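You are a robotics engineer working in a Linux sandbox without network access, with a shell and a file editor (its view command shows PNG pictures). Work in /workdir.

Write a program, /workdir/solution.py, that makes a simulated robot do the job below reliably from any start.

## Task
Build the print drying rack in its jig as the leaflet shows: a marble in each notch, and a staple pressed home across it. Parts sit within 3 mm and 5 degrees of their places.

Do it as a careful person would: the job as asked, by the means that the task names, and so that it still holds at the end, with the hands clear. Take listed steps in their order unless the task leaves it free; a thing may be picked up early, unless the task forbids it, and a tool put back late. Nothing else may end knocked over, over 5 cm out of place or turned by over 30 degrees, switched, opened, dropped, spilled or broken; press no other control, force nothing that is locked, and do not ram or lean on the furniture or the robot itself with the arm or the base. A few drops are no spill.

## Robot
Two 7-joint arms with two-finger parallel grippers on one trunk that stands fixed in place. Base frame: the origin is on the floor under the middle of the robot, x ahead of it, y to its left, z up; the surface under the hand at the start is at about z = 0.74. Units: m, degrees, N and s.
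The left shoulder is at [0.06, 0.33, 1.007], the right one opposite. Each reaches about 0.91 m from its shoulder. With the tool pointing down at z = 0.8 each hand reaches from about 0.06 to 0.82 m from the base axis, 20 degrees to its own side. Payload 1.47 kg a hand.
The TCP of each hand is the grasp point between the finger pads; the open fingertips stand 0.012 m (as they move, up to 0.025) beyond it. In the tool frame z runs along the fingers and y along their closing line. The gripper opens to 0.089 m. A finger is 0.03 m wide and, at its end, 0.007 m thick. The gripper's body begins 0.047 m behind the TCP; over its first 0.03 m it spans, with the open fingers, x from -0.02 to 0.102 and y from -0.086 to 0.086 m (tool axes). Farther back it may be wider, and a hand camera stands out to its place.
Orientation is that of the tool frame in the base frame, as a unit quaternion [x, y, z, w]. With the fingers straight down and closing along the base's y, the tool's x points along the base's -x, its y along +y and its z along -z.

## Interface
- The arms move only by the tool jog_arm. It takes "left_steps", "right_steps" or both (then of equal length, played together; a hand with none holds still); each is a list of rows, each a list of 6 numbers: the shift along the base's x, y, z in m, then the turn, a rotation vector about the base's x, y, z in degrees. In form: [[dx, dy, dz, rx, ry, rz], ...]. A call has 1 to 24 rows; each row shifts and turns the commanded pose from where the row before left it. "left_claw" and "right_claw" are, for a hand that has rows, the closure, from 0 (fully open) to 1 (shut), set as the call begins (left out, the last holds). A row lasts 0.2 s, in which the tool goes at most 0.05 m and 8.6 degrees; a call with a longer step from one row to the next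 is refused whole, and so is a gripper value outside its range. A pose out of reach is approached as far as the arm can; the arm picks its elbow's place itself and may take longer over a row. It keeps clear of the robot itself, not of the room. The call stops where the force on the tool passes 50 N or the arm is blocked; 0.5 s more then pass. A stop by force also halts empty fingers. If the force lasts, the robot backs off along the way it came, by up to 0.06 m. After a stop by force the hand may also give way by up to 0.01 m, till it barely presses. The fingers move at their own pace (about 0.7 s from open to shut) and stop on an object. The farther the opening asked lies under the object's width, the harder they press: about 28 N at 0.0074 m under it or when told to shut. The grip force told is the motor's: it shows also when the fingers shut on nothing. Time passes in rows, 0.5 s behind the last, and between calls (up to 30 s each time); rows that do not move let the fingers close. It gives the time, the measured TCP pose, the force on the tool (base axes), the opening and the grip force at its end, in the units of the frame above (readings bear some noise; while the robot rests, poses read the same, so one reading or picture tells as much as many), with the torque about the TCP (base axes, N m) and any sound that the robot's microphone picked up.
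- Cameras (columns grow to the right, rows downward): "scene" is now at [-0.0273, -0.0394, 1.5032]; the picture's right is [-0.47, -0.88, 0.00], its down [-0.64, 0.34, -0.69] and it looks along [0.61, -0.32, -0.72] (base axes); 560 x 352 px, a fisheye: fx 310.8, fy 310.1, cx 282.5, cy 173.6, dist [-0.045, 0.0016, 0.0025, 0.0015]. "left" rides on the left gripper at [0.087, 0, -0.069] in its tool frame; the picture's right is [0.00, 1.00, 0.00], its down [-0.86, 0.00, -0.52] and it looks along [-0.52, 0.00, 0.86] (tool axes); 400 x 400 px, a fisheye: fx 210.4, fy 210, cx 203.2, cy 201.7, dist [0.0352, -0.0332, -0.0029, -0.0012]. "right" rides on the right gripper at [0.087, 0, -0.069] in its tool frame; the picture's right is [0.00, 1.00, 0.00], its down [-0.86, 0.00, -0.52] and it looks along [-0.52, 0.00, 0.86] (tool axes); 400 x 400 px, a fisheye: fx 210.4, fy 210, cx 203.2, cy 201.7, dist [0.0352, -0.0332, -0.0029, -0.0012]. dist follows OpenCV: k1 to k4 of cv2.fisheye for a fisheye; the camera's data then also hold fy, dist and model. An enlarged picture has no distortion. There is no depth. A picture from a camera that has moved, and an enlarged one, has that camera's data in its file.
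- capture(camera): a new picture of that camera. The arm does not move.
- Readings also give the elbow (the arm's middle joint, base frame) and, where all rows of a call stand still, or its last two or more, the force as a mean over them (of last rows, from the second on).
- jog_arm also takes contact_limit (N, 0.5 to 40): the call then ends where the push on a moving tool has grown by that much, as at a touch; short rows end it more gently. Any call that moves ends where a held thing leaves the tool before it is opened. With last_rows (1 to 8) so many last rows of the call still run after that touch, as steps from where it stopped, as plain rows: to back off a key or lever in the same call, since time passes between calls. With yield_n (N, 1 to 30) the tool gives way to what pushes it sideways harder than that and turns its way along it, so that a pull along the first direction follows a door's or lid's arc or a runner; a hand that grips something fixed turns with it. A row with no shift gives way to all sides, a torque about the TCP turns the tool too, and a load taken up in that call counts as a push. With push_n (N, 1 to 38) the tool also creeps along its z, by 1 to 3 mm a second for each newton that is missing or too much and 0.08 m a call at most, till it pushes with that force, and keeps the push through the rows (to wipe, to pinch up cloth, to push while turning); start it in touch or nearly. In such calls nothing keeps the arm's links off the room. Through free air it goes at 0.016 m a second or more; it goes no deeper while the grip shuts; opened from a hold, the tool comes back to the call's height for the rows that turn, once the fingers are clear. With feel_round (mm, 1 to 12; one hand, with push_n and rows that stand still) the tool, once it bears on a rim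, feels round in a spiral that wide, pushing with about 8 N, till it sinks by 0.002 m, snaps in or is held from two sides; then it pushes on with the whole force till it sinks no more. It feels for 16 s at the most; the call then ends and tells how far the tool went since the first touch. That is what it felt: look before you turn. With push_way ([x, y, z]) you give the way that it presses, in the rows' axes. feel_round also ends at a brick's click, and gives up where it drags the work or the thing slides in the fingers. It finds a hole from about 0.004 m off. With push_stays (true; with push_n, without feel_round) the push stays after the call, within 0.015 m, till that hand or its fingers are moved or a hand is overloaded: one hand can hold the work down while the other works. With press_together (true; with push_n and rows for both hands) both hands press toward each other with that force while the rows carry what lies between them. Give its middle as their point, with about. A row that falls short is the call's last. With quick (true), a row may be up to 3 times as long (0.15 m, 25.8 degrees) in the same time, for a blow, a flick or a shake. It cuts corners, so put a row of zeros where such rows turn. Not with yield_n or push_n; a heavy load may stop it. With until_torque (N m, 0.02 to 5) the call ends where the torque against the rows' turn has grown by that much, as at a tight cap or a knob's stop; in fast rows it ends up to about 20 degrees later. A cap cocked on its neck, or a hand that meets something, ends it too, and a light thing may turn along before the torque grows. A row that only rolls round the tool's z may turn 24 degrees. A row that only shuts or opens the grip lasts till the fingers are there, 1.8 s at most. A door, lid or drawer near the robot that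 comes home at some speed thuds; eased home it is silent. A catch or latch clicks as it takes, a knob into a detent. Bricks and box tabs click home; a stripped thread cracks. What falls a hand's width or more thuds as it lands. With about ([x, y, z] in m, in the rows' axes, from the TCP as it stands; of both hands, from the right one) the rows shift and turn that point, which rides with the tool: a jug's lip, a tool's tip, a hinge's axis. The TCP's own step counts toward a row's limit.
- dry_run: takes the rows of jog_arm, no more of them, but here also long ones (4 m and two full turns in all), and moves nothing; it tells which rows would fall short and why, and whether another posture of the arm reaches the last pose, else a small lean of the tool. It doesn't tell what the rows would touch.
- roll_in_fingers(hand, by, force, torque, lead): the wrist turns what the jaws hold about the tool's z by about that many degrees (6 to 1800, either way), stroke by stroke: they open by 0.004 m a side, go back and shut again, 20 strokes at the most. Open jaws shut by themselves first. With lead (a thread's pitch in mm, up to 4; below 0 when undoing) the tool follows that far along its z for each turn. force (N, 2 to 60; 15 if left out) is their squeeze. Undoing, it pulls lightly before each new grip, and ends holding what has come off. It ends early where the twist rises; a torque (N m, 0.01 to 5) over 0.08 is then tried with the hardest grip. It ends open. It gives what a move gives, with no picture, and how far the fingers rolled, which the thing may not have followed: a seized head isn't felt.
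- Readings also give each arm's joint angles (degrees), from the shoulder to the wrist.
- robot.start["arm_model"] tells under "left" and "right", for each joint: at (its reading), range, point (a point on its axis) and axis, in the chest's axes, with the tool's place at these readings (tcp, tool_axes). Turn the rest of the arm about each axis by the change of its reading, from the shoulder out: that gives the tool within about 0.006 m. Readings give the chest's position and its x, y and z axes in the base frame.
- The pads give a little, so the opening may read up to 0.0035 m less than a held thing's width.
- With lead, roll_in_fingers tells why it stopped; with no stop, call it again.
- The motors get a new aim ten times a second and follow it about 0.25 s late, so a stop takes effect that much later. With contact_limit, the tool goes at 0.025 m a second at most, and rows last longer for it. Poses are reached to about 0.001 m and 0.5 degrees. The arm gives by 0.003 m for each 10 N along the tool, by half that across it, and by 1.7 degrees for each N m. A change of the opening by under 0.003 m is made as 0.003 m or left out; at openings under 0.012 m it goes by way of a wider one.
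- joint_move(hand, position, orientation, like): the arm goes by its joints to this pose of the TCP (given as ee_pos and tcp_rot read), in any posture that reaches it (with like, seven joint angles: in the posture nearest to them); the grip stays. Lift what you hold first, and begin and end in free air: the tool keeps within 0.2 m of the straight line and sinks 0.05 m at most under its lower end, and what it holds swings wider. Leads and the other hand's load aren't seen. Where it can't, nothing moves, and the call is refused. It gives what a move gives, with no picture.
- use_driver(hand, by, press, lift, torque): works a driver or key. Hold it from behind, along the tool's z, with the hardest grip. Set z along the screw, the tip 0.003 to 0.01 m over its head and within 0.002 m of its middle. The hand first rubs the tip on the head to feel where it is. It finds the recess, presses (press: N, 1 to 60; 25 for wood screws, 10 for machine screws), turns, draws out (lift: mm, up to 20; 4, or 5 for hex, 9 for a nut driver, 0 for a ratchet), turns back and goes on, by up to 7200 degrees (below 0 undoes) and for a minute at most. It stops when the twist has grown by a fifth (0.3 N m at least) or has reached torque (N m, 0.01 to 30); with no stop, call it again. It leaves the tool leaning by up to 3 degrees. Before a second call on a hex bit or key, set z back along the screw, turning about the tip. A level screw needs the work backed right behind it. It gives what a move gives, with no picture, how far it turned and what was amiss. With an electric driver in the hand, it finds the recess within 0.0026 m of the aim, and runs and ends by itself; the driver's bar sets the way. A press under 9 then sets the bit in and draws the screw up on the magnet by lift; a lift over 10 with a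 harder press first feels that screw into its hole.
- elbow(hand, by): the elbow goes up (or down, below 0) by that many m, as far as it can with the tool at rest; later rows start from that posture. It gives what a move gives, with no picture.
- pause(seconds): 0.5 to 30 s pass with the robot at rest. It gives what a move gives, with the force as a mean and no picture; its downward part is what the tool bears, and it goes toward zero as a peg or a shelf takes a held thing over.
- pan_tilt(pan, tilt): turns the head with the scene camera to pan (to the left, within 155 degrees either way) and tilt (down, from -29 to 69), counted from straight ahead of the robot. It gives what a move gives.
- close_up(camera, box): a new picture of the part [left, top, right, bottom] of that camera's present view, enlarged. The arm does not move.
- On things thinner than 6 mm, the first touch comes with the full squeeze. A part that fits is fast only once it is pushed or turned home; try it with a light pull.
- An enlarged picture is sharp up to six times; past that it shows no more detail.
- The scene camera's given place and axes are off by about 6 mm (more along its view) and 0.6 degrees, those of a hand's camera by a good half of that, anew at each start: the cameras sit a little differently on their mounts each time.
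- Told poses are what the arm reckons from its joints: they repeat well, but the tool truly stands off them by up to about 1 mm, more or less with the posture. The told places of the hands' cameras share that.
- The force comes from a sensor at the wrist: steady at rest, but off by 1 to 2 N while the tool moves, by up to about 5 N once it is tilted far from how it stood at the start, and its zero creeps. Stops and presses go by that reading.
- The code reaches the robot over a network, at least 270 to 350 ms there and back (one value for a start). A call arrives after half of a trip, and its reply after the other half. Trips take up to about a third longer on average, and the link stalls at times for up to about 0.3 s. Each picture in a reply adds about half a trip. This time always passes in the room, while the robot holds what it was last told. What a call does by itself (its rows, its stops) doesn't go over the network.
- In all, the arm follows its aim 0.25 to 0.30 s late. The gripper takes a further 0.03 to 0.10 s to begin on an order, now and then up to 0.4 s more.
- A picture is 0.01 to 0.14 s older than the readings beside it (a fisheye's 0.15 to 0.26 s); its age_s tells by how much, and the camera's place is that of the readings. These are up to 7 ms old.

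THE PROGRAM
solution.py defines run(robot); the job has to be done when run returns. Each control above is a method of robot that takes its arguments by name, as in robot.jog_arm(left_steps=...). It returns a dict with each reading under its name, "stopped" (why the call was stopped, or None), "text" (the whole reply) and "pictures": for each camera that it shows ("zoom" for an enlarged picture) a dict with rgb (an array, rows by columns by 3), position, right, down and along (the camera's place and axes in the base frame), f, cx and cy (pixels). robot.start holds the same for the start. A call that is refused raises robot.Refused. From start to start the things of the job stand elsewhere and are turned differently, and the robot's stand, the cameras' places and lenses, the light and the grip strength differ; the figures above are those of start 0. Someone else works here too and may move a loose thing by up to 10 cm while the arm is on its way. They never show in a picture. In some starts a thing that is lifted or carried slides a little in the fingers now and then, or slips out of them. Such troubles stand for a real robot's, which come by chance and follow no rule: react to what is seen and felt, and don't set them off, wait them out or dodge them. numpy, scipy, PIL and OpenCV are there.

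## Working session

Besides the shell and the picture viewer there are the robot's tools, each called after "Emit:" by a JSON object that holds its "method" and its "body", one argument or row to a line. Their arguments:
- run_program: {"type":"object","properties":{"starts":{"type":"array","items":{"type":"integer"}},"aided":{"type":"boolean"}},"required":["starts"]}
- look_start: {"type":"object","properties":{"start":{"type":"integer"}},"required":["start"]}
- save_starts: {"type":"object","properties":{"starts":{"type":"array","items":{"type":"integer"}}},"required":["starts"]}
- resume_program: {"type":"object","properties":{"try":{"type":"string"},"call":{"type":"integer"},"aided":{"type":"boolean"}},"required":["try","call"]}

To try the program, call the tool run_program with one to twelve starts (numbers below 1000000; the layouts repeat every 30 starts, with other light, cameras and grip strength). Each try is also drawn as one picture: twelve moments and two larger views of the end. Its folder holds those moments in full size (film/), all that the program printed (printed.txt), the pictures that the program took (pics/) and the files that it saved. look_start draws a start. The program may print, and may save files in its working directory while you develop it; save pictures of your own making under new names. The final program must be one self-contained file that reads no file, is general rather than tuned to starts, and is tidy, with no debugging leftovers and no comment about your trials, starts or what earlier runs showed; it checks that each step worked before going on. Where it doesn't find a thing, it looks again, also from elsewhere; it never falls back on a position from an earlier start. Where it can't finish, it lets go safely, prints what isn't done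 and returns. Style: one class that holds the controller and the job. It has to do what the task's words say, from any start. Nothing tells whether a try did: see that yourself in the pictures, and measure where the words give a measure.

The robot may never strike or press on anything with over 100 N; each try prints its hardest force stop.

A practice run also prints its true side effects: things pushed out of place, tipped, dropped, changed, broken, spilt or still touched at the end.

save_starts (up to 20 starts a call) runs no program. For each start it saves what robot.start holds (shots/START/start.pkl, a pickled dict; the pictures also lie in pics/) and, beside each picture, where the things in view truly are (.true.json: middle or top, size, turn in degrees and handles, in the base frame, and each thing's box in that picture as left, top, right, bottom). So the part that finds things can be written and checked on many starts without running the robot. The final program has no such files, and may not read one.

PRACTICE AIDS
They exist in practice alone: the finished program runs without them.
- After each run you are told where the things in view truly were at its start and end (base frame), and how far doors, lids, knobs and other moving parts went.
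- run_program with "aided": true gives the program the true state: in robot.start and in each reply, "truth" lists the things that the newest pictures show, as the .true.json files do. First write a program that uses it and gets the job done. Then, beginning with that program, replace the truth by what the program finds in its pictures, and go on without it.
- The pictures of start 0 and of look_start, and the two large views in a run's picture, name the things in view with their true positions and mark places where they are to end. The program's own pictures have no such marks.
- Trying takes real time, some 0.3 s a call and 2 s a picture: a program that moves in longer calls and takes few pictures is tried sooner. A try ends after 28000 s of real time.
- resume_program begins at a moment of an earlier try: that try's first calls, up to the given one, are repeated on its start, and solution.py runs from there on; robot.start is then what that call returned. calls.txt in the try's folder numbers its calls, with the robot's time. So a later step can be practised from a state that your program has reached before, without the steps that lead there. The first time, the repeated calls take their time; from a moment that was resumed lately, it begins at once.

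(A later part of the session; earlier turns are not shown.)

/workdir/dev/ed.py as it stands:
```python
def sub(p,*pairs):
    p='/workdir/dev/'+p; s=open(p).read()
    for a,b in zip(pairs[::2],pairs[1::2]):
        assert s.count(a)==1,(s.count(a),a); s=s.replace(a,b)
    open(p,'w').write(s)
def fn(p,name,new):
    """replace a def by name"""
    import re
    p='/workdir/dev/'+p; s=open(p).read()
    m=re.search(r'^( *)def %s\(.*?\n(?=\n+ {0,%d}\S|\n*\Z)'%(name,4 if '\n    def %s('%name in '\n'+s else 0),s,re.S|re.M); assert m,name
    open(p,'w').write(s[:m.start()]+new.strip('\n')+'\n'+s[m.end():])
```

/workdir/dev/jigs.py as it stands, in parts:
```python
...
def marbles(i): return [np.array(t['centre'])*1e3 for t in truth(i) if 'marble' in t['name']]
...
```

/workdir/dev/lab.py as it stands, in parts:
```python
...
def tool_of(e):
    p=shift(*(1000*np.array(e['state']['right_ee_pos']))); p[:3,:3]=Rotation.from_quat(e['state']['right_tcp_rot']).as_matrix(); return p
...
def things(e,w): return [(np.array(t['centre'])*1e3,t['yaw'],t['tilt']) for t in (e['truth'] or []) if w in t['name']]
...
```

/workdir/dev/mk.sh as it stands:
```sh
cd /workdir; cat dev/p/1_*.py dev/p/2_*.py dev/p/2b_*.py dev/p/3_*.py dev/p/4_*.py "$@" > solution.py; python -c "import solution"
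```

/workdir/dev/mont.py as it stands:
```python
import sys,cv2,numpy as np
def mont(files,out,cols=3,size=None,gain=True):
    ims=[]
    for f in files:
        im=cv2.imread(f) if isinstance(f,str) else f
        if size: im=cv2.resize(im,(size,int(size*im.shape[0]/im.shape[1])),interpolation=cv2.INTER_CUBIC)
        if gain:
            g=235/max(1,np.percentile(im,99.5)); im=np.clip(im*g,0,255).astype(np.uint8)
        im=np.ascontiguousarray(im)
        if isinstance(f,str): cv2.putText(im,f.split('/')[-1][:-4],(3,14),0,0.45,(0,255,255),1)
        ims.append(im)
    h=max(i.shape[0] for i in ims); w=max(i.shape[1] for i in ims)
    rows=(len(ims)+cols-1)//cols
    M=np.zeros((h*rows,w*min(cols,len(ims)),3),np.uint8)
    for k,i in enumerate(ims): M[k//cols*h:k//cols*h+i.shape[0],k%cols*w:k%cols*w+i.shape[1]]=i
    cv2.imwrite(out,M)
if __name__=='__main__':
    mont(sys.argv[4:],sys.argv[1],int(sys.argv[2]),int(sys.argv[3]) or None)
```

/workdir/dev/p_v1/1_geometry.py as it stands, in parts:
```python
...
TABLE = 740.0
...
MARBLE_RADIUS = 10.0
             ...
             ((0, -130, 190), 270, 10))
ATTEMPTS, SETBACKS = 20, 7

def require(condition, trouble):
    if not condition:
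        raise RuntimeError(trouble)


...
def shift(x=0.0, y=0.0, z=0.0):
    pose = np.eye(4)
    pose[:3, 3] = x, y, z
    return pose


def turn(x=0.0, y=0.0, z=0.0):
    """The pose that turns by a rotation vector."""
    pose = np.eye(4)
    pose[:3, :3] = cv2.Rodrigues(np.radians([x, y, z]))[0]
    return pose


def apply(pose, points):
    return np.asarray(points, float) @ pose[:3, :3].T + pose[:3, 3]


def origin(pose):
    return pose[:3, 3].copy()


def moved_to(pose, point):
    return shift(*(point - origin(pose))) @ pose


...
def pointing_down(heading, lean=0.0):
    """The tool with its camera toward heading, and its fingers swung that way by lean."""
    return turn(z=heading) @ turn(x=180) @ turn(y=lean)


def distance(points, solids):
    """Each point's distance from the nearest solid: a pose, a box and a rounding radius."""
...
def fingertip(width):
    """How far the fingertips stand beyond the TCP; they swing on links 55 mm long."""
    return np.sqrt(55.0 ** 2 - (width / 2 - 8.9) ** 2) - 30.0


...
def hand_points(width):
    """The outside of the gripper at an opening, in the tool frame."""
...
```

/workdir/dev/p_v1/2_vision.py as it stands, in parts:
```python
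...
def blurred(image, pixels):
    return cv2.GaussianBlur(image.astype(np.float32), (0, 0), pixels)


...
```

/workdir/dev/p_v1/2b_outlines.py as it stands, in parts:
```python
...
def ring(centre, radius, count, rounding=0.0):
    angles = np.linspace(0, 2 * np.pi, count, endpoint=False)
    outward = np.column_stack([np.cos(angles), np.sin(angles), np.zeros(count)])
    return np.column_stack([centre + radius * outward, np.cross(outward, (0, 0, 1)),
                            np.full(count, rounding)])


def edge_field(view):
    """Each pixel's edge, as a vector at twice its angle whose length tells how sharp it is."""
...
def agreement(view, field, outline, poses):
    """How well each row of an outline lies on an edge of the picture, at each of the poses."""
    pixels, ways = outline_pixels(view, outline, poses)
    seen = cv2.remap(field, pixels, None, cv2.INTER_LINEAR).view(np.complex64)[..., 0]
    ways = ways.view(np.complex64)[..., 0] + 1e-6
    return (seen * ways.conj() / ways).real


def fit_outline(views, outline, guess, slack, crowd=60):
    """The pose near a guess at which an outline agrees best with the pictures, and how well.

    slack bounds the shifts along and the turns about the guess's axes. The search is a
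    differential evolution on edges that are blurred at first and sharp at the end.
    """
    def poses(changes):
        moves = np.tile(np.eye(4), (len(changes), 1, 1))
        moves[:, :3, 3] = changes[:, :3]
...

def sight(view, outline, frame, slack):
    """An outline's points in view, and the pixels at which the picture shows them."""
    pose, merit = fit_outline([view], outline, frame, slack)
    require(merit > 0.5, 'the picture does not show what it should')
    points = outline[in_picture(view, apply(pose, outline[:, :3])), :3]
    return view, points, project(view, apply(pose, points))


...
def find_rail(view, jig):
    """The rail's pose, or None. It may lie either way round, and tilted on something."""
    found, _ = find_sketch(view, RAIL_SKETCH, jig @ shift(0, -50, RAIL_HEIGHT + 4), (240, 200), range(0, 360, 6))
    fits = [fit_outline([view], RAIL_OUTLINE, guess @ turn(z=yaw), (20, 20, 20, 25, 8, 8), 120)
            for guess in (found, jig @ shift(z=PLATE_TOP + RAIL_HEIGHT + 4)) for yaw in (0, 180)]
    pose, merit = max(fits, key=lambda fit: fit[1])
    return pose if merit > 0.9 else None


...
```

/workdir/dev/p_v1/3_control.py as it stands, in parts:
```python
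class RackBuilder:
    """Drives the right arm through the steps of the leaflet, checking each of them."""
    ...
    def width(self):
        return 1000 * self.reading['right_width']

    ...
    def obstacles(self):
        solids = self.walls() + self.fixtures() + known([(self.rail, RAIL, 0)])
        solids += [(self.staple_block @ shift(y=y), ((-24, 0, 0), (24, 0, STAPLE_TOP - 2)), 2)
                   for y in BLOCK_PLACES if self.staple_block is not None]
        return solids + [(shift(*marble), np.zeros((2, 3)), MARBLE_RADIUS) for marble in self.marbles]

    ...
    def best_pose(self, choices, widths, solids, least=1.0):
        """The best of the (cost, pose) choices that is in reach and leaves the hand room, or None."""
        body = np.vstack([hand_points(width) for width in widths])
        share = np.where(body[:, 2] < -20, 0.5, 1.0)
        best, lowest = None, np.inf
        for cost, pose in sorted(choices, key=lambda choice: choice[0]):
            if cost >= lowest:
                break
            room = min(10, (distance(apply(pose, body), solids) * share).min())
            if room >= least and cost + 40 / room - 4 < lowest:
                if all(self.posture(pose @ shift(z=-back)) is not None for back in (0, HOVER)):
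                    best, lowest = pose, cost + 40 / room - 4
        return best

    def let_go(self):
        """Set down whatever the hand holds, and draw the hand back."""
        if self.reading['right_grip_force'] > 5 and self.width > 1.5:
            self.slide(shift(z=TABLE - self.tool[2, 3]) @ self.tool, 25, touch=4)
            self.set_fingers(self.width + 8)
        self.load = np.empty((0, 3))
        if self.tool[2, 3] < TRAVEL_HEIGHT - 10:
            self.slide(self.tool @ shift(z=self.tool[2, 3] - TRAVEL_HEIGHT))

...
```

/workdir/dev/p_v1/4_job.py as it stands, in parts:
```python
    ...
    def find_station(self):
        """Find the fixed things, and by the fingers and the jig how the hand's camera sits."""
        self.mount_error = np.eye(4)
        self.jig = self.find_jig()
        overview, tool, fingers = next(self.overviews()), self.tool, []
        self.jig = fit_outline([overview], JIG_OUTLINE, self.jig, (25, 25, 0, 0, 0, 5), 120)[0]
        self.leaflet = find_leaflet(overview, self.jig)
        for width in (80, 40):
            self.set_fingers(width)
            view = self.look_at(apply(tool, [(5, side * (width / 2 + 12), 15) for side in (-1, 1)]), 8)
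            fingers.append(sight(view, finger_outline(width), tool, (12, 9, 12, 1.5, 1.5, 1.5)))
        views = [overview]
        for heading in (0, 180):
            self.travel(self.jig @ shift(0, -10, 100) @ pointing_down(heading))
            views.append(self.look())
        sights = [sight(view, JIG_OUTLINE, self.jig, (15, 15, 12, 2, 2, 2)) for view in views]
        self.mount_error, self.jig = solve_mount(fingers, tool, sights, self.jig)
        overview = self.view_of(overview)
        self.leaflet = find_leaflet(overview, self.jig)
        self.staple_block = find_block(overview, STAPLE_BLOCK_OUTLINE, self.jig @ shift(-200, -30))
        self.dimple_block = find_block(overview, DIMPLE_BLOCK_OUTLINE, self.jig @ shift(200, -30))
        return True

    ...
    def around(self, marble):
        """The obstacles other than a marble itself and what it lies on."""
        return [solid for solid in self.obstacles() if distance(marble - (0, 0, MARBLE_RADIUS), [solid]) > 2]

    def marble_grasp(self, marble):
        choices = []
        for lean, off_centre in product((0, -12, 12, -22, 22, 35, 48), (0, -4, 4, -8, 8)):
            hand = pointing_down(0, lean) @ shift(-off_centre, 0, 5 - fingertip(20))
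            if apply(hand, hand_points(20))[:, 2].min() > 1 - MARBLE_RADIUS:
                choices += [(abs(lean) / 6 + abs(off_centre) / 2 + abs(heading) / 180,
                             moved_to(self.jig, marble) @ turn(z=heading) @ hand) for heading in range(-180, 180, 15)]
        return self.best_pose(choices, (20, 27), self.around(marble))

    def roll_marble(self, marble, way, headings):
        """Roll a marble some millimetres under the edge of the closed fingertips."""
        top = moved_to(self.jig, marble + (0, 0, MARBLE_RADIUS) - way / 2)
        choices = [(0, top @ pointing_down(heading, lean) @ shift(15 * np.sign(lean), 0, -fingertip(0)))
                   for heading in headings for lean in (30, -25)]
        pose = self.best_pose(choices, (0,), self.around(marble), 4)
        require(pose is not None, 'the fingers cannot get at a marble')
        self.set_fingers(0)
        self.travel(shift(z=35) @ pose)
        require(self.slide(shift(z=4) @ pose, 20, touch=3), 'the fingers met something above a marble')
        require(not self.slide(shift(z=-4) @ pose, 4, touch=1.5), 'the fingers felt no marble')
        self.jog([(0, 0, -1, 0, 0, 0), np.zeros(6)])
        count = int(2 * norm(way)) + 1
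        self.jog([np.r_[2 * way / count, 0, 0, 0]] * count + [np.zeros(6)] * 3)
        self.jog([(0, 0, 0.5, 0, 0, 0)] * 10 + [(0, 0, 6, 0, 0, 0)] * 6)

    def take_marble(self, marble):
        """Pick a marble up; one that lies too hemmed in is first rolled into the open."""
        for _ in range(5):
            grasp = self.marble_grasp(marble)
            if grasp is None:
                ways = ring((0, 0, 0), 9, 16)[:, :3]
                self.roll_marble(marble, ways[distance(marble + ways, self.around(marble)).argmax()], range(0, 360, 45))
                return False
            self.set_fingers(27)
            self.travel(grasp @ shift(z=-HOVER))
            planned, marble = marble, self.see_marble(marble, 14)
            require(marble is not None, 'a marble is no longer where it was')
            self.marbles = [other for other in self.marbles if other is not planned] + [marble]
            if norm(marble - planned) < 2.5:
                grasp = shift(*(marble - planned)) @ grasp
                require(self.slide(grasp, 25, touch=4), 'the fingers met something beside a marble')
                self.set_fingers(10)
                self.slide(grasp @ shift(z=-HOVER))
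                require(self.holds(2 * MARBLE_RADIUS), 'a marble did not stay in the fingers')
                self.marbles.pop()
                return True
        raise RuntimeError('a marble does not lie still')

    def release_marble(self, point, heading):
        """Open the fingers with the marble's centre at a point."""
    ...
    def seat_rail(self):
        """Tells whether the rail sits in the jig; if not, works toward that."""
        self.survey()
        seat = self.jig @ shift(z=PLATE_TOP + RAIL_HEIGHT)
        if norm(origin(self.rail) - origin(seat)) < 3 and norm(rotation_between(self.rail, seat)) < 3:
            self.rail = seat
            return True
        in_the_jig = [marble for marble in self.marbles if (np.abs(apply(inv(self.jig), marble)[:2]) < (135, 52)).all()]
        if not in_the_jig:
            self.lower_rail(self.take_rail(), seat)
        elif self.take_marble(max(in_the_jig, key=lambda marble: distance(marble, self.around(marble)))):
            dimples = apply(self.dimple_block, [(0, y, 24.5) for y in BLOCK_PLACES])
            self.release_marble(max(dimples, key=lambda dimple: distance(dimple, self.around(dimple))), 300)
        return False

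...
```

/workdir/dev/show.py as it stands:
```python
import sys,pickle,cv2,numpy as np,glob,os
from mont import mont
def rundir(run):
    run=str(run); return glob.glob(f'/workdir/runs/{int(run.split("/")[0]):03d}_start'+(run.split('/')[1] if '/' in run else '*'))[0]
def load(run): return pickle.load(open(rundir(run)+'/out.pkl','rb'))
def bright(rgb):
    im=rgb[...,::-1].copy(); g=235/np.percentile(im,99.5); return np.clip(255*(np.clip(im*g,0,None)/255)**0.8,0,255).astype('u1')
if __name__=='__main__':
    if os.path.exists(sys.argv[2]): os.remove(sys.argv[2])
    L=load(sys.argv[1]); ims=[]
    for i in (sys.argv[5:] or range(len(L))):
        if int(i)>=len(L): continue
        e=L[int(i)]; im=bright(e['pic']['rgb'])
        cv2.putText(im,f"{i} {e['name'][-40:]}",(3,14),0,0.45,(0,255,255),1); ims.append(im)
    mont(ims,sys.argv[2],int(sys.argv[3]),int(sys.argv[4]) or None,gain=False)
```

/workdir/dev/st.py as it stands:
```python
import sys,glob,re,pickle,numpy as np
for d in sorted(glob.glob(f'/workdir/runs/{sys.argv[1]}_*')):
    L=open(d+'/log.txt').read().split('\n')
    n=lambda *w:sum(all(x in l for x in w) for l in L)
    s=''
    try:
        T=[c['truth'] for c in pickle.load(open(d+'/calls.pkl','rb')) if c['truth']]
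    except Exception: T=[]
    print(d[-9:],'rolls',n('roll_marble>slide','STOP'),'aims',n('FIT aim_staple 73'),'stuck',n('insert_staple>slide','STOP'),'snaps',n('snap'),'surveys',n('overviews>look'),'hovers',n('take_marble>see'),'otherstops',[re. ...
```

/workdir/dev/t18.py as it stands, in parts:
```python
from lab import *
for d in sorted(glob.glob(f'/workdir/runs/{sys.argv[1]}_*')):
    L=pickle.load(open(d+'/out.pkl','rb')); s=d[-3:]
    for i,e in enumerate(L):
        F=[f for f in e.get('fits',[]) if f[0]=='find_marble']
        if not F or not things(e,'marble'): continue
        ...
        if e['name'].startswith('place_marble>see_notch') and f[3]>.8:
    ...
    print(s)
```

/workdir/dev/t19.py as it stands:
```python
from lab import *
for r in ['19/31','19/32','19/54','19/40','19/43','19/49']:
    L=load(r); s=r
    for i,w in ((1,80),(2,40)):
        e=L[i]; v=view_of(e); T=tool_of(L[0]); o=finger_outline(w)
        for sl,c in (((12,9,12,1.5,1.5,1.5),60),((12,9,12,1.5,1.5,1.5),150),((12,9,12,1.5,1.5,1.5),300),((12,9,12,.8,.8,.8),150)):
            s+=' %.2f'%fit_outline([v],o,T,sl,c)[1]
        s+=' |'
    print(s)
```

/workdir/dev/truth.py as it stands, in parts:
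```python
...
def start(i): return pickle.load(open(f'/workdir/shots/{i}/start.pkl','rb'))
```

View /workdir/dev/c.png

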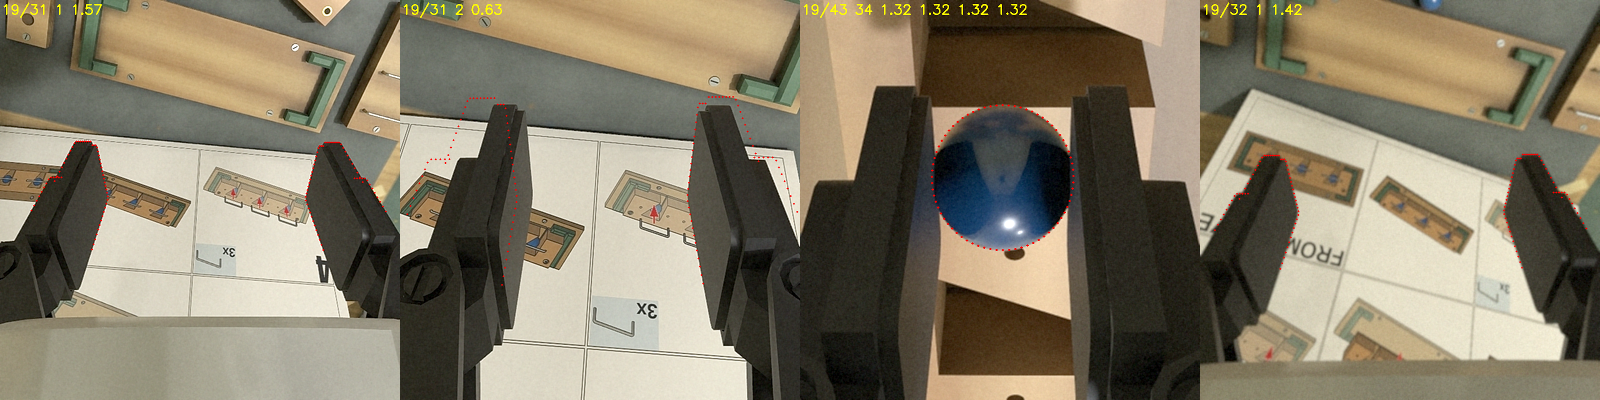

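```bash
cd /workdir/dev && python - <<'E'
from ed import *
import re
fn('p/2b_outlines.py','fit_outline','''
def evolve(merit, tries, slack, random):
    """Differential evolution within plus and minus slack; the survivors, the best first."""
    merits = merit(tries)
    for _ in range(18):
        best = np.argsort(-merits)[:CROWD]
        tries, merits = tries[best], merits[best]
        leader, one, other = (tries[random.integers(n, size=CROWD)] for n in (CROWD // 4, CROWD, CROWD))
        rivals = tries + random.uniform(0.3, 1, (CROWD, 1)) * (leader - tries + one - other)
        rivals = np.clip(rivals, -slack, slack)
        theirs = merit(rivals)
        tries[theirs > merits] = rivals[theirs > merits]
        merits = np.maximum(merits, theirs)
    return tries[np.argsort(-merits)], merits.max()


def fit_outline(views, outline, guess, slack, searches=1):
    """The pose near a guess at which an outline agrees best with the pictures, and how well.

    slack bounds the shifts along and the turns about the guess's axes. Each search runs on
    edges that are blurred at first and sharp at the end.
    """
    def poses(changes):
        moves = np.tile(np.eye(4), (len(changes), 1, 1))
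        moves[:, :3, 3] = changes[:, :3]
        moves[:, :3, :3] = Rotation.from_euler('xyz', changes[:, 3:], degrees=True).as_matrix()
        return guess @ moves

    def merit(changes):
        placed = poses(changes)
        return np.mean([agreement(view, field, outline, placed).mean(axis=1)
                        for view, field in zip(views, fields)], axis=0)

    random, slack, fits = np.random.default_rng(0), np.array(slack, float), []
    sharp = [edge_field(view) for view in views]
    scales = [view['f'] / norm(origin(view['pose']) - origin(guess)) for view in views]
    lever = np.r_[1, 1, 1, np.radians([norm(np.cross(outline[:, :3], axis), axis=1).mean() + 1
                                       for axis in np.eye(3)])]
    widest = min((slack * lever).max() / 6, 3)
    for search in range(searches):
        changes = slack * random.triangular(-1, 0, 1, (15 * CROWD, 6))
        for blur in np.geomspace(widest / (1 + search % 3), 0.3 / max(scales), 4):
            fields = [blurred(field, blur * scale) for field, scale in zip(sharp, scales)]
            jitter = np.repeat(changes[:CROWD], 3, axis=0) + random.normal(0, blur / lever, (3 * CROWD, 6))
            changes = np.clip(np.vstack([changes[CROWD:], changes[:CROWD:6], jitter]), -slack, slack)
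            changes, best = evolve(merit, changes, slack, random)
        fits.append((poses(changes)[0], best))
    return best_fit(fits)


def best_fit(fits):
    return max(fits, key=lambda fit: fit[1])
''')
for p in ('p/2b_outlines.py','p/4_job.py'):
    s=open(p).read(); s=re.sub(r'(fit_outline\(.*\)), (120|90)\)',r'\1, 3)',s); s=s.replace("pose, merit = max(fits, key=lambda fit: fit[1])","pose, merit = best_fit(fits)"); open(p,'w').write(s)
sub('p/2b_outlines.py',"fit_outline([view], outline, frame, slack)\n    require(merit > 0.5,","fit_outline([view], outline, frame, slack, 6)\n    require(merit > least,","def sight(view, outline, frame, slack):","def sight(view, outline, frame, slack, least):")
sub('p/4_job.py',"(12, 9, 12, 1.5, 1.5, 1.5))","(12, 9, 12, 1.5, 1.5, 1.5), 0.9)","(15, 15, 12, 2, 2, 2))","(15, 15, 12, 2, 2, 2), 0.6)",
"            self.release_marble(max(dimples, key=lambda dimple: distance(dimple, self.around(dimple))), 300)",
"            self.release_marble(next(dimple for dimple in dimples if all(norm(dimple - marble) > 22 for marble in self.marbles)), 300)",
"""                ways = ring((0, 0, 0), 9, 16)[:, :3]
                self.roll_marble(marble, ways[distance(marble + ways, self.around(marble)).argmax()], range(0, 360, 45))
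""","""                self.roll_marble(marble, self.way_out(marble), range(0, 360, 30))
""","for lean in (30, -25)]","for lean in (30, -25, 45)]","choices = [(0, top @","choices = [(lean > 30, top @",
"    def roll_marble(",'''    def way_out(self, marble):
        """A short roll that takes a marble toward open ground."""
        ways = ring((0, 0, 0), 9, 24)[:, :3] @ self.jig[:3, :3].T
        paths = marble + ways[:, None] * np.arange(1, 9)[:, None]
        room = distance(paths, self.around(marble)) - MARBLE_RADIUS
        return ways[(np.cumprod(room > -2, axis=1) * np.minimum(room + 2, 15)).sum(axis=1).argmax()]

    def roll_marble(''')
fn('p/4_job.py','marble_grasp','''
    def marble_grasp(self, marble):
        choices = []
        for lean, off_centre, depth in product((0, *range(-30, -11, 6), *range(12, 55, 6)), range(-9, 10, 3), (5, 3.5)):
            hand = pointing_down(0, lean) @ shift(-off_centre, 0, depth - fingertip(20))
            if apply(hand, hand_points(20))[:, 2].min() > 1 - MARBLE_RADIUS:
                cost = abs(lean) / 6 + abs(off_centre) / 2 + 2 * (5 - depth)
                choices += [(cost + abs(heading) / 180, moved_to(self.jig, marble) @ turn(z=heading) @ hand)
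                            for heading in range(-180, 180, 15)]
        return self.best_pose(choices, (20, 27), self.around(marble))
''')
sub('p/3_control.py',"""            room = min(10,""","""            if distance(apply(pose, body[::13]), solids).min() < least:
                continue
            room = min(10,""")
sub('p/1_geometry.py',"ATTEMPTS,","CROWD = 60\nATTEMPTS,")
sub('rec.py',"slack, crowd=60)","slack, crowd=1)")
E
sed -i 's/for sl,c in .*/for sl,c in [((12,9,12,1.5,1.5,1.5),c) for c in (1,2,3,6)]:/' t19.py; python t19.py | head -2
cat > plan.py <<'E'
from lab import *
import json
exec(open('p/3_control.py').read()+open('p/4_job.py').read())
JJ=pickle.load(open('J.pkl','rb'))
class R: pass
def builder(i):
    r=R(); r.start=pickle.load(open(f'../shots/{i}/start.pkl','rb')); b=RackBuilder(r); T={}
    for f in glob.glob(f'../shots/{i}/pics/*.true.json'):
        d=json.load(open(f)); d=d if isinstance(d,list) else d['things']
        for t in d: T[t['name'],tuple(t['centre'])]=t
    b.jig=shift(*JJ[i],TABLE)@turn(z=-90); b.staple_block=b.jig@shift(-200,-40); b.dimple_block=b.jig@shift(190,-40)
    b.leaflet=b.jig@shift(0,115)@turn(x=-28)
    for (n,c),t in T.items():
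        c=np.array(c)*1e3
        if 'marble' in n: b.marbles.append(c)
        if 'notched' in n: b.rail=shift(*c)@turn(z=t['yaw'])@shift(z=13)
        if 'rack leaflet' in n: b.leaflet=shift(c[0],c[1],TABLE)@turn(z=t['yaw'])@shift(y=-95)@turn(x=-28)
    return b
if __name__=='__main__':
  for i in range(30):
    b=builder(i); loose=b.rail; s=''
    for m in b.marbles:
        u=apply(inv(b.jig),m); b.rail=loose if abs(u[2]-19)<1.5 else b.jig@shift(z=35); t=time.time(); g=b.marble_grasp(m)
        if g is None: s+=f' NONE{u.round().tolist()} {time.time()-t:.0f}s'
        else:
            body=np.vstack([hand_points(20),hand_points(27)]); room=distance(apply(g,body),b.around(m)).min(); lean=np.degrees(np.arcsin(g[2,0]))
            if room<3 or abs(lean)>20: s+=f' {u.round().astype(int).tolist()} room {room:.1f} lean {lean:.0f} {time.time()-t:.0f}s'
    if s: print(i,s,flush=True)
E
python plan.py
```

```text
19/31 1.57 1.57 1.57 1.57 | 0.63 1.76 1.76 1.76 |
19/32 1.42 1.42 1.42 1.42 | 1.46 1.46 1.46 1.46 |
0  [-97, 19, 19] room 3.0 lean 0 2s
2  [267, -78, 10] room 8.1 lean -24 1s
11  NONE[109.0, -15.0, 19.0] 1s NONE[-106.0, -8.0, 19.0] 1s
13  [274, 40, 10] room 2.1 lean 54 1s
16  [157, -18, 10] room 2.3 lean 42 1s
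20  [267, 62, 10] room 8.1 lean -24 1s
23  [250, -56, 10] room 17.3 lean -24 1s
```

```bash
cd /workdir/dev && bash mk.sh dev/rec.py; cat > cover.py <<'E'
from plan import *
for i in (13,2,10):
    b=builder(i); b.rail=b.jig@shift(z=35); print(i,origin(b.jig),six(inv(b.jig)@b.leaflet))
    for v in range(140,-221,-20):
        s=''
        for u in list(range(-270,250,20))+[250,260,270,280]:
            m=apply(b.jig,(u,v,10)); b.marbles=[]
            if distance(m,b.obstacles())<10: s+='#'; continue
            if distance(m,b.obstacles())>45: s+=' '; continue
            b.marbles=[m]
            if b.marble_grasp(m) is not None: s+='.'; continue
            try: b.set_fingers=None; b.roll_marble(m,b.way_out(m),range(0,360,30))
            except RuntimeError: s+='X'
            except TypeError: s+='r'
        print('%4d'%v,s,flush=True)
E
nohup python cover.py > cover.txt 2>&1 &
```

```text
(no output)
```

Emit:
{"method": "run_program", "body": {
  "starts": [43,46,50,42],
  "aided": true
}}

```text
start 43: the program ran to its end; ended at 475 s after 224 calls; force stops 0; side effects: none; picture: runs/020_start43/film.png
truly, at the start (base frame, m): notched rail middle [0.366, -0.233, 0.753], turned -89.0 degrees; blue marble middle [0.575, -0.479, 0.75], turned -140.0 degrees; blue marble middle [0.523, -0.165, 0.759], turned 7.0 degrees; blue marble middle [0.517, -0.283, 0.759], turned 128.0 degrees; wire staple middle [0.45, -0.005, 0.757], turned -90.0 degrees; wire staple middle [0.495, -0.005, 0.757], turned -90.0 degrees; wire staple middle [0.54, -0.005, 0.757], turned -90.0 degrees; blue bundle middle [0.515, 0.105, 0.748], turned 0.0 degrees; white sample box right front ear middle [0.428, 0.187, 0.741], turned to -0.0 degrees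 (shut 90.0, open 0.0); white sample box right side middle [0.515, 0.187, 0.741], turned to 0.0 degrees (shut 90.0, open 0.0); white sample box right back ear middle [0.603, 0.187, 0.741], turned to 0.0 degrees (shut 90.0, open 0.0); white sample box front wall middle [0.427, 0.34, 0.741], turned to -0.0 degrees (shut 90.0, open 0.0); white sample box right lid wing middle [0.69, 0.199, 0.741], turned to 0.0 degrees (shut 90.0, open 0.0); white sample box wall top middle [0.397, 0.34, 0.741], turned to -0.0 degrees (shut 90.0, open 0.0); white sample box middle [0.515, 0.34, 0.741], turned -90.0 degrees; white sample box inner wall middle [0.368, 0.34, 0.741], turned to -0.0 degrees (shut 90.0, open 0.0)
truly, at the end (base frame, m): notched rail middle [0.535, -0.204, 0.762], turned -90.0 degrees; blue marble middle [0.533, -0.125, 0.763], turned 37.0 degrees; blue marble middle [0.533, -0.278, 0.763], turned 12.0 degrees; blue marble middle [0.534, -0.202, 0.763], turned 164.0 degrees; wire staple middle [0.532, -0.28, 0.768], turned -90.0 degrees; wire staple middle [0.532, -0.204, 0.768], turned -90.0 degrees; wire staple middle [0.532, -0.128, 0.768], turned -90.0 degrees; drying rack leaflet middle [0.768, -0.228, 0.873], turned -94.0 degrees; blue bundle middle [0.515, 0.105, 0.748], turned 0.0 degrees; white sample box inner wall middle [0.368, 0.34, 0.741], turned to -0.0 degrees (shut 90.0, open 0.0); white sample box wall top middle [0.397, 0.34, 0.741], turned to -0.0 degrees (shut 90.0, open 0.0); white sample box front wall middle [0.427, 0.34, 0.741], turned to -0.0 degrees (shut 90.0, open 0.0); white sample box right front ear middle [0.428, 0.187, 0.741], turned to -0.0 degrees (shut 90.0, open 0.0); white sample box middle [0.515, 0.34, 0.741], turned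 -90.0 degrees; white sample box right side middle [0.515, 0.187, 0.741], turned to 0.0 degrees (shut 90.0, open 0.0); white sample box right back ear middle [0.603, 0.187, 0.741], turned to 0.0 degrees (shut 90.0, open 0.0)
truly, parts that move: white sample box right front ear turns from 90 (shut) to 0 (open) degrees: -0 at the start, -0 to -0 on the way, -0 at the end; white sample box right side turns from 90 (shut) to 0 (open) degrees: 0 at the start, 0 to 0 on the way, 0 at the end; white sample box right back ear turns from 90 (shut) to 0 (open) degrees: 0 at the start, 0 to 0 on the way, 0 at the end; white sample box front wall turns from 90 (shut) to 0 (open) degrees: -0 at the start, -0 to -0 on the way, -0 at the end; white sample box right lid wing turns from 90 (shut) to 0 (open) degrees: 0 at the start, 0 to 0 on the way, 0 at the end; white sample box wall top turns from 90 (shut) to 0 (open) degrees: -0 at the start, -0 to -0 on the way, -0 at the end; white sample box inner wall turns from 90 (shut) to 0 (open) degrees: -0 at the start, -0 to -0 on the way, -0 at the end; white sample box left front ear turns from 90 (shut) to 0 (open) degrees: -0 at the start, -0 to -0 on the way, -0 at the end
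224;474.5

start 46: the program ran to its end; ended at 427 s after 186 calls; force stops 0; side effects: none; picture: runs/020_start46/film.png
truly, at the start (base frame, m): notched rail middle [0.431, -0.186, 0.753], turned -102.0 degrees; blue marble middle [0.598, -0.236, 0.75], turned -179.0 degrees; blue marble middle [0.335, -0.322, 0.75], turned -74.0 degrees; blue marble middle [0.517, -0.362, 0.75], turned -72.0 degrees; wire staple middle [0.45, -0.005, 0.757], turned -90.0 degrees; wire staple middle [0.495, -0.005, 0.757], turned -90.0 degrees; wire staple middle [0.54, -0.005, 0.757], turned -90.0 degrees; blue bundle middle [0.515, 0.105, 0.748], turned 0.0 degrees; white sample box right front ear middle [0.428, 0.187, 0.741], turned to -0.0 degrees (shut 90.0, open 0.0); white sample box right side middle [0.515, 0.187, 0.741], turned to 0.0 degrees (shut 90.0, open 0.0); white sample box right back ear middle [0.603, 0.187, 0.741], turned to 0.0 degrees (shut 90.0, open 0.0); white sample box right lid wing middle [0.69, 0.199, 0.741], turned to 0.0 degrees (shut 90.0, open 0.0); white sample box front wall middle [0.427, 0.34, 0.741], turned to -0.0 degrees (shut 90.0, open 0.0); white sample box middle [0.515, 0.34, 0.741], turned -90.0 degrees; white sample box wall top middle [0.397, 0.34, 0.741], turned to -0.0 degrees (shut 90.0, open 0.0); white sample box inner wall middle [0.368, 0.34, 0.741], turned to -0.0 degrees (shut 90.0, open 0.0)
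truly, at the end (base frame, m): notched rail middle [0.535, -0.204, 0.762], turned -90.0 degrees; blue marble middle [0.534, -0.202, 0.763], turned -89.0 degrees; blue marble middle [0.533, -0.278, 0.763], turned -74.0 degrees; blue marble middle [0.534, -0.126, 0.763], turned -68.0 degrees; wire staple middle [0.532, -0.28, 0.768], turned -90.0 degrees; wire staple middle [0.532, -0.204, 0.768], turned -90.0 degrees; wire staple middle [0.532, -0.128, 0.768], turned -90.0 degrees; drying rack leaflet middle [0.766, -0.18, 0.873], turned -79.0 degrees; blue bundle middle [0.515, 0.105, 0.748], turned 0.0 degrees; white sample box inner wall middle [0.368, 0.34, 0.741], turned to -0.0 degrees (shut 90.0, open 0.0); white sample box wall top middle [0.397, 0.34, 0.741], turned to -0.0 degrees (shut 90.0, open 0.0); white sample box front wall middle [0.427, 0.34, 0.741], turned to -0.0 degrees (shut 90.0, open 0.0); white sample box right front ear middle [0.428, 0.187, 0.741], turned to -0.0 degrees (shut 90.0, open 0.0); white sample box middle [0.515, 0.34, 0.741], turned -90.0 degrees; white sample box right side middle [0.515, 0.187, 0.741], turned to 0.0 degrees (shut 90.0, open 0.0); white sample box right back ear middle [0.603, 0.187, 0.741], turned to 0.0 degrees (shut 90.0, open 0.0)
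truly, parts that move: white sample box right front ear turns from 90 (shut) to 0 (open) degrees: -0 at the start, -0 to -0 on the way, -0 at the end; white sample box right side turns from 90 (shut) to 0 (open) degrees: 0 at the start, 0 to 0 on the way, 0 at the end; white sample box right back ear turns from 90 (shut) to 0 (open) degrees: 0 at the start, 0 to 0 on the way, 0 at the end; white sample box right lid wing turns from 90 (shut) to 0 (open) degrees: 0 at the start, 0 to 0 on the way, 0 at the end; white sample box front wall turns from 90 (shut) to 0 (open) degrees: -0 at the start, -0 to -0 on the way, -0 at the end; white sample box wall top turns from 90 (shut) to 0 (open) degrees: -0 at the start, -0 to -0 on the way, -0 at the end; white sample box inner wall turns from 90 (shut) to 0 (open) degrees: -0 at the start, -0 to -0 on the way, -0 at the end; white sample box left front ear turns from 90 (shut) to 0 (open) degrees: -0 at the start, -0 to -0 on the way, -0 at the end
186;427.0

start 50: the program ran to its end; ended at 461 s after 192 calls; force stops 0; side effects: none; picture: runs/020_start50/film.png
truly, at the start (base frame, m): notched rail middle [0.547, -0.254, 0.753], turned -90.0 degrees; blue marble middle [0.495, -0.415, 0.75], turned 178.0 degrees; blue marble middle [0.439, -0.192, 0.75], turned 146.0 degrees; blue marble middle [0.697, -0.522, 0.75], turned -47.0 degrees; wire staple middle [0.595, -0.055, 0.757], turned -90.0 degrees; wire staple middle [0.64, -0.055, 0.757], turned -90.0 degrees; white sample box right front ear middle [0.528, 0.137, 0.741], turned to -0.0 degrees (shut 90.0, open 0.0); blue bundle middle [0.615, 0.055, 0.748], turned 0.0 degrees; white sample box right side middle [0.615, 0.137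, 0.741], turned to 0.0 degrees (shut 90.0, open 0.0); white sample box right back ear middle [0.703, 0.137, 0.741], turned to 0.0 degrees (shut 90.0, open 0.0); white sample box wall top middle [0.497, 0.29, 0.741], turned to -0.0 degrees (shut 90.0, open 0.0); white sample box front wall middle [0.527, 0.29, 0.741], turned to -0.0 degrees (shut 90.0, open 0.0); white sample box inner wall middle [0.468, 0.29, 0.741], turned to -0.0 degrees (shut 90.0, open 0.0); white sample box middle [0.615, 0.29, 0.741], turned -90.0 degrees; white sample box back wall middle [0.703, 0.29, 0.741], turned to -0.0 degrees (shut 90.0, open 0.0); white sample box right lid wing middle [0.789, 0.149, 0.741], turned to 0.0 degrees (shut 90.0, open 0.0)
truly, at the end (base frame, m): notched rail middle [0.635, -0.255, 0.762], turned -90.0 degrees; blue marble middle [0.633, -0.252, 0.763], turned 133.0 degrees; blue marble middle [0.633, -0.328, 0.763], turned 146.0 degrees; blue marble middle [0.633, -0.176, 0.763], turned 137.0 degrees; wire staple middle [0.633, -0.331, 0.768], turned -90.0 degrees; wire staple middle [0.632, -0.255, 0.768], turned -90.0 degrees; wire staple middle [0.632, -0.179, 0.768], turned -90.0 degrees; drying rack leaflet middle [0.886, -0.211, 0.873], turned -103.0 degrees; blue bundle middle [0.615, 0.055, 0.748], turned 0.0 degrees; white sample box inner wall middle [0.468, 0.29, 0.741], turned to -0.0 degrees (shut 90.0, open 0.0); white sample box wall top middle [0.497, 0.29, 0.741], turned to -0.0 degrees (shut 90.0, open 0.0); white sample box front wall middle [0.527, 0.29, 0.741], turned to -0.0 degrees (shut 90.0, open 0.0); white sample box right side middle [0.615, 0.137, 0.741], turned to 0.0 degrees (shut 90.0, open 0.0); white sample box right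 back ear middle [0.703, 0.137, 0.741], turned to 0.0 degrees (shut 90.0, open 0.0); white sample box right front ear middle [0.528, 0.137, 0.741], turned to -0.0 degrees (shut 90.0, open 0.0); white sample box left front ear middle [0.528, 0.443, 0.741], turned to -0.0 degrees (shut 90.0, open 0.0)
truly, parts that move: white sample box right front ear turns from 90 (shut) to 0 (open) degrees: -0 at the start, -0 to -0 on the way, -0 at the end; white sample box right side turns from 90 (shut) to 0 (open) degrees: 0 at the start, 0 to 0 on the way, 0 at the end; white sample box right back ear turns from 90 (shut) to 0 (open) degrees: 0 at the start, 0 to 0 on the way, 0 at the end; white sample box wall top turns from 90 (shut) to 0 (open) degrees: -0 at the start, -0 to -0 on the way, -0 at the end; white sample box front wall turns from 90 (shut) to 0 (open) degrees: -0 at the start, -0 to -0 on the way, -0 at the end; white sample box inner wall turns from 90 (shut) to 0 (open) degrees: -0 at the start, -0 to -0 on the way, -0 at the end; white sample box back wall turns from 90 (shut) to 0 (open) degrees: -0 at the start, -0 to -0 on the way, -0 at the end; white sample box right lid wing turns from 90 (shut) to 0 (open) degrees: 0 at the start, 0 to 0 on the way, 0 at the end
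192;460.5;the fingers met something beside the rail

start 42: the program ran to its end; ended at 402 s after 177 calls; force stops 0; side effects: none; picture: runs/020_start42/film.png
truly, at the start (base frame, m): notched rail middle [0.312, -0.181, 0.753], turned -100.0 degrees; blue marble middle [0.304, -0.39, 0.75], turned -66.0 degrees; blue marble middle [0.56, -0.119, 0.75], turned 95.0 degrees; blue marble middle [0.526, -0.383, 0.75], turned -63.0 degrees; wire staple middle [0.35, -0.005, 0.757], turned -90.0 degrees; wire staple middle [0.395, -0.005, 0.757], turned -90.0 degrees; wire staple middle [0.44, -0.005, 0.757], turned -90.0 degrees; drying rack leaflet middle [0.69, -0.24, 0.873], turned -81.0 degrees; blue bundle middle [0.415, 0.105, 0.748], turned 0.0 degrees; white sample box right side middle [0.415, 0.187, 0.741], turned to 0.0 degrees (shut 90.0, open 0.0); white sample box right front ear middle [0.328, 0.187, 0.741], turned to -0.0 degrees (shut 90.0, open 0.0); white sample box right back ear middle [0.503, 0.187, 0.741], turned to 0.0 degrees (shut 90.0, open 0.0); white sample box right lid wing middle [0.59, 0.199, 0.741], turned to 0.0 degrees (shut 90.0, open 0.0)
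truly, at the end (base frame, m): notched rail middle [0.434, -0.205, 0.762], turned -90.0 degrees; blue marble middle [0.433, -0.203, 0.763], turned 25.0 degrees; blue marble middle [0.433, -0.126, 0.763], turned 170.0 degrees; blue marble middle [0.433, -0.278, 0.763], turned -18.0 degrees; wire staple middle [0.431, -0.281, 0.768], turned -90.0 degrees; wire staple middle [0.431, -0.205, 0.768], turned -90.0 degrees; wire staple middle [0.431, -0.129, 0.768], turned -90.0 degrees; blue bundle middle [0.415, 0.105, 0.748], turned 0.0 degrees; drying rack leaflet middle [0.69, -0.24, 0.873], turned -81.0 degrees; white sample box middle [0.415, 0.34, 0.741], turned -90.0 degrees; white sample box front wall middle [0.327, 0.34, 0.741], turned to -0.0 degrees (shut 90.0, open 0.0); white sample box right side middle [0.415, 0.187, 0.741], turned to 0.0 degrees (shut 90.0, open 0.0); white sample box right front ear middle [0.328, 0.187, 0.741], turned to -0.0 degrees (shut 90.0, open 0.0); white sample box wall top middle [0.297, 0.34, 0.741], turned to -0.0 degrees (shut 90.0, open 0.0); white sample box inner wall middle [0.268, 0.34, 0.741], turned to -0.0 degrees (shut 90.0, open 0.0); white sample box back wall middle [0.504, 0.34, 0.741], turned to -0.0 degrees (shut 90.0, open 0.0)
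truly, parts that move: white sample box right side turns from 90 (shut) to 0 (open) degrees: 0 at the start, 0 to 0 on the way, 0 at the end; white sample box right front ear turns from 90 (shut) to 0 (open) degrees: -0 at the start, -0 to -0 on the way, -0 at the end; white sample box right back ear turns from 90 (shut) to 0 (open) degrees: 0 at the start, 0 to 0 on the way, 0 at the end; white sample box right lid wing turns from 90 (shut) to 0 (open) degrees: 0 at the start, 0 to 0 on the way, 0 at the end; white sample box front wall turns from 90 (shut) to 0 (open) degrees: -0 at the start, -0 to -0 on the way, -0 at the end; white sample box wall top turns from 90 (shut) to 0 (open) degrees: -0 at the start, -0 to -0 on the way, -0 at the end; white sample box inner wall turns from 90 (shut) to 0 (open) degrees: -0 at the start, -0 to -0 on the way, -0 at the end; white sample box back wall turns from 90 (shut) to 0 (open) degrees: -0 at the start, -0 to -0 on the way, -0 at the end
177;402.0
```

```bash
cd /workdir/dev; python st.py 020; cat cover.txt | grep -E "X|r|\["; grep -B4 -A9 "SETBACK" ../runs/020_start50/log.txt | sed -e 's/  */ /g' | cut -c1-140; python t18.py 020
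```

```text
0_start42 rolls 0 aims 3 stuck 0 snaps 3 surveys 6 hovers 3 otherstops [] 
0_start43 rolls 0 aims 3 stuck 0 snaps 3 surveys 8 hovers 7 otherstops [] 
0_start46 rolls 0 aims 4 stuck 0 snaps 3 surveys 6 hovers 3 otherstops [] 
0_start50 rolls 0 aims 4 stuck 0 snaps 3 surveys 7 hovers 3 otherstops ['seat_rail>take_rail>slide'] 
13 [ 535. -205.  740.] [ 16.37 138.23   0.   -27.99   0.98  -3.92]
 140   ......##################XXXX
 120    ...................####X.XX
 100         ....................XX
  80      ........................X
  60  ............................X
  40 ......################.......X
  20 ..#######################....X
   0 ..#######################....X
 -20 ..#######################....X
 -40 ..#######################....X
 -60 ..####r...............###....X
 -80 ..####................###....X
-100 ..####..            ..###....X
-120 ........            .........X
-140  ......              ........X
-160                           ...X
-180                           ...X
-200                           ...X
-220                           ...X
2 [ 685. -205.  740.] [  0. 115.   0. -28.   0.   0.]
 140  .X######################XXXXX
 120  .r######################X..XX
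 100  ...........................XX
  80   ...........................X
  60  ............................X
  40 ......################.......X
  20 ..#######################....X
   0 ..#######################....X
 -20 ..#######################....X
 -40 ..#######################....X
 -60 ..####r...............###....X
 -80 ..####................###....X
-100 ..####..            ..###....X
-120 ........            .........X
-140  ......              ........X
-160                           ...X
-180                           ...X
-200                           ...X
-220                           ...X
10 [ 435. -205.  740.] [ 21.58 137.71   0.   -27.96  -1.71   6.86]
 140   ..###############.........XX
 120   ..#######..................X
 100   .................       ...X
  80    ....................   ...X
  60  ............................X
  40 ......################.......X
  20 ..#######################....X
   0 ..#######################....X
 -20 ..#######################....X
 -40 ..#######################....X
 -60 ..####r...............###....X
 -80 ..####................###....X
-100 ..####..            ..###....X
-120 ........            .........X
-140  ......              ........X
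#20 t45.9 seat_rail>take_rail>travel>swing [ 548.3 -254. 832.9] F [-0.1 -0.3 -0.1] w 68.0 0.1 
#21 pic9 seat_rail>take_rail>see_rail>look
 FIT see_rail 238 1.63 [ 0. 0.7 -0.5] [ 1.3 -0.2 -0.1] at [ 547.6 -253.6 765.8]
#22 t50.0 seat_rail>take_rail>slide [ 547.4 -254. 784.9] F [-0.6 -0.4 0.9] w 68.4 1.3 STOP stopped in row 12 (right hand): the force on the 
SETBACK the fingers met something beside the rail
#23 t52.1 let_go>slide [ 546.7 -254. 834.6] F [-0.2 -0.1 -0.2] w 68.0 0.0 
#24 t55.0 seat_rail>survey>overviews>travel>swing [ 645.1 -264.7 990.2] F [0.1 0. 0.1] w 68.0 0.1 
#25 t56.9 seat_rail>survey>overviews>set_fingers [ 645.2 -264.5 990.4] F [ 0.1 -0.1 0.1] w 0.0 21.0 
#26 pic10 seat_rail>survey>overviews>look
 FIT find_rail 238 1.6 [ 0.2 -2.1 -4.8] [-1.6 0.4 -1.7] at [ 494.8 -224.7 766.1]
 FIT find_rail 238 0.52 [-1.2 2.1 -4.8] [ 3.6 -1.2 -1.9] at [ 494.8 -225.7 766. ]
 FIT find_rail 238 0.3 [-4. 12.4 -8.7] [-1.5 -4.7 -1.5] at [ 647.3 -250.4 771.1]
 FIT find_rail 238 0.28 [ 8.8 -2.6 15. ] [-9.7 7.2 -2.4] at [ 637.5 -245.6 794.9]
#27 pic11 seat_rail>survey>see_marble>look_at
t42 H21(-0.7 1.6|-1.2 1.7) N(0.3 -0.2) H29(-3.4 0.9|-4.0 0.8) N(1.3 0.2) H37(-8.1 1.0|-8.3 0.8) N(0.5 -0.1)
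t43 H10(-1.2 1.3|-1.2 1.3) H16(-0.8 1.2|-0.6 0.8) H34(-1.2 4.7|-0.8 4.9) N(0.3 -0.2) H43(-1.9 2.9|-2.1 3.3) N(0.2 0.2) H51(2.7 0.9|2.4 0.1) N(-0.8 -0.3)
t46 H21(1.1 2.3|-0.2 1.4) N(0.3 -0.3) H29(9.0 2.1|8.1 0.6) N(0.6 0.2) H37(-7.4 7.7|-9.1 6.2) N(0.5 0.3)
t50 H26(0.1 0.7|-0.7 0.9) N(0.3 -0.3) H34(0.5 0.8|-0.5 0.7) N(0.7 -0.3) H42(6.8 1.1|6.1 1.1) N(0.2 0.1)
```

View /workdir/runs/020_start43/film.png

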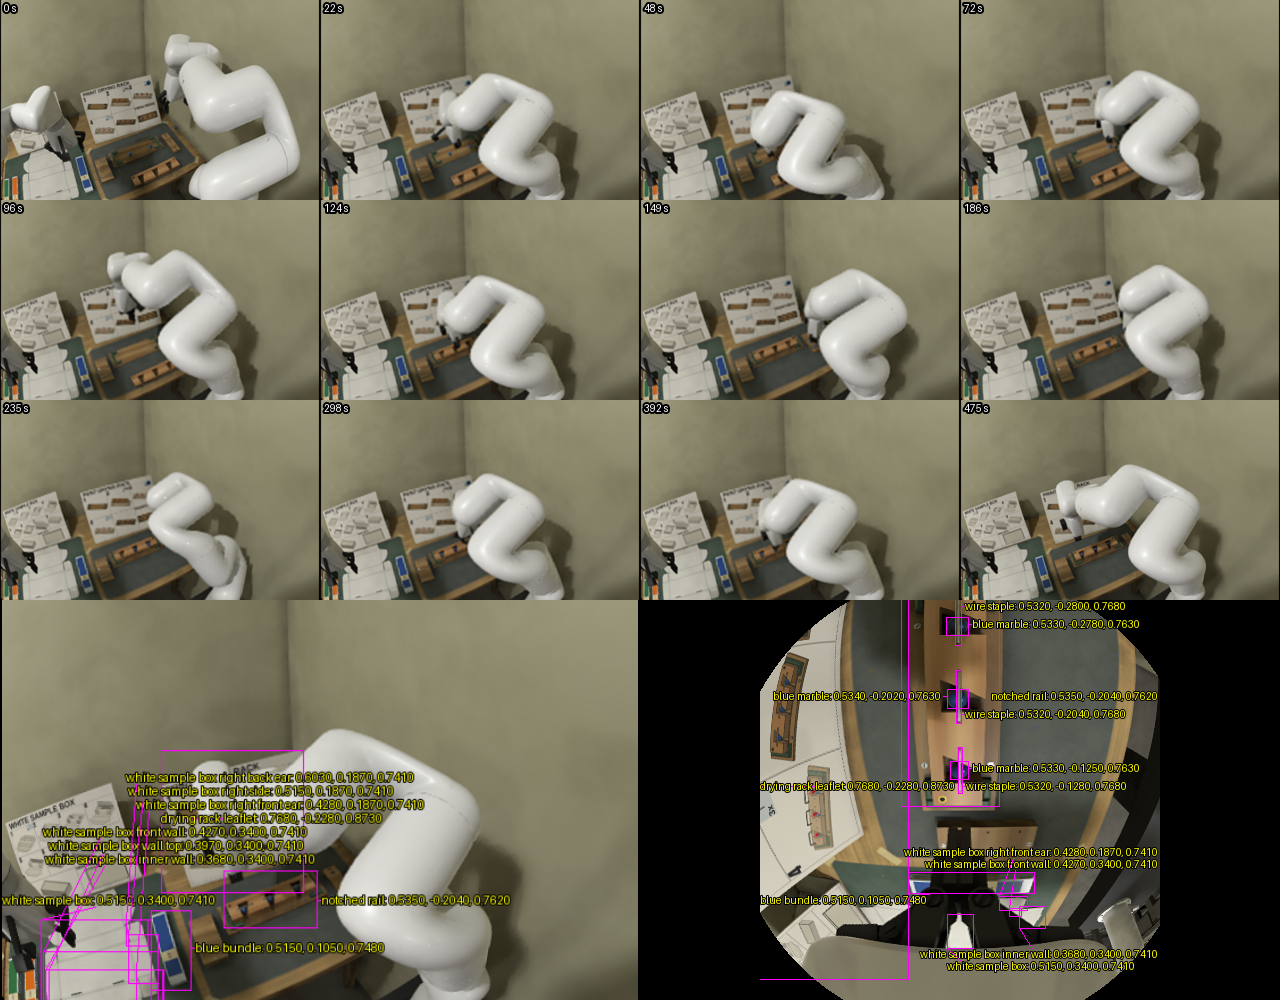

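```bash
cd /workdir/dev && cat > t20.py <<'E'
from lab import *
# in-hand history of every grip
for d in sorted(sum((glob.glob(f'/workdir/runs/{a}*') for a in sys.argv[1:]),[])):
    C=pickle.load(open(d+'/calls.pkl','rb')); H=[]; s=''
    for c in C:
        w=c['state']['right_width']*1e3; k='marble' if 15<w<22 else 'staple' if 48<w<53 else 'notched' if 53<w<59 else None
        if k and c['state']['right_grip_force']>8:
            if things(c,k):
                T=tool_of(c); x=min(things(c,k),key=lambda m:norm(m[0]-origin(T))); H.append((k,apply(inv(T),x[0]),w,(x[1]-np.degrees(np.arctan2(T[1,0],T[0,0]))+45)%90-45,x[2]))
        elif H:
            P=np.array([h[1] for h in H]); lost=w<12 and c['state']['right_grip_force']>=0
            if lost or np.abs(P[-1]-P[0]).max()>2 or (H[0][0]!='marble' and abs(H[-1][3])>2): s+=f" {H[0][0]}{P[0].round().astype(int).tolist()}>{P[-1].round().astype(int).tolist()}"+(' yaw%.0f'%H[-1][3] if H[0][0]!='marble' else ' w%.1f'%H[-1][2])+(' LOST' if lost else '')+';'
            H=[]
    print(d[-10:],s.replace(', ',','))
E
python t20.py 019 020
```

```text
19_start31  notched[2,0,18]>[2,0,17] yaw-0 LOST; marble[1,-1,19]>[2,0,14] w19.7;
19_start32 
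19_start40 
19_start43 
19_start49 
19_start54  marble[-1,0,21]>[-1,0,19] w19.9; staple[0,0,25]>[-1,0,25] yaw-17; staple[0,1,26]>[0,0,25] yaw12;
20_start42 
20_start43  marble[-1,0,22]>[0,0,25] w19.5; marble[2,0,23]>[3,-1,20] w20.1;
20_start46  marble[-8,0,24]>[-8,0,27] w18.5; staple[0,-1,26]>[0,0,26] yaw10;
20_start50  staple[0,-1,25]>[0,-1,24] yaw10;
```

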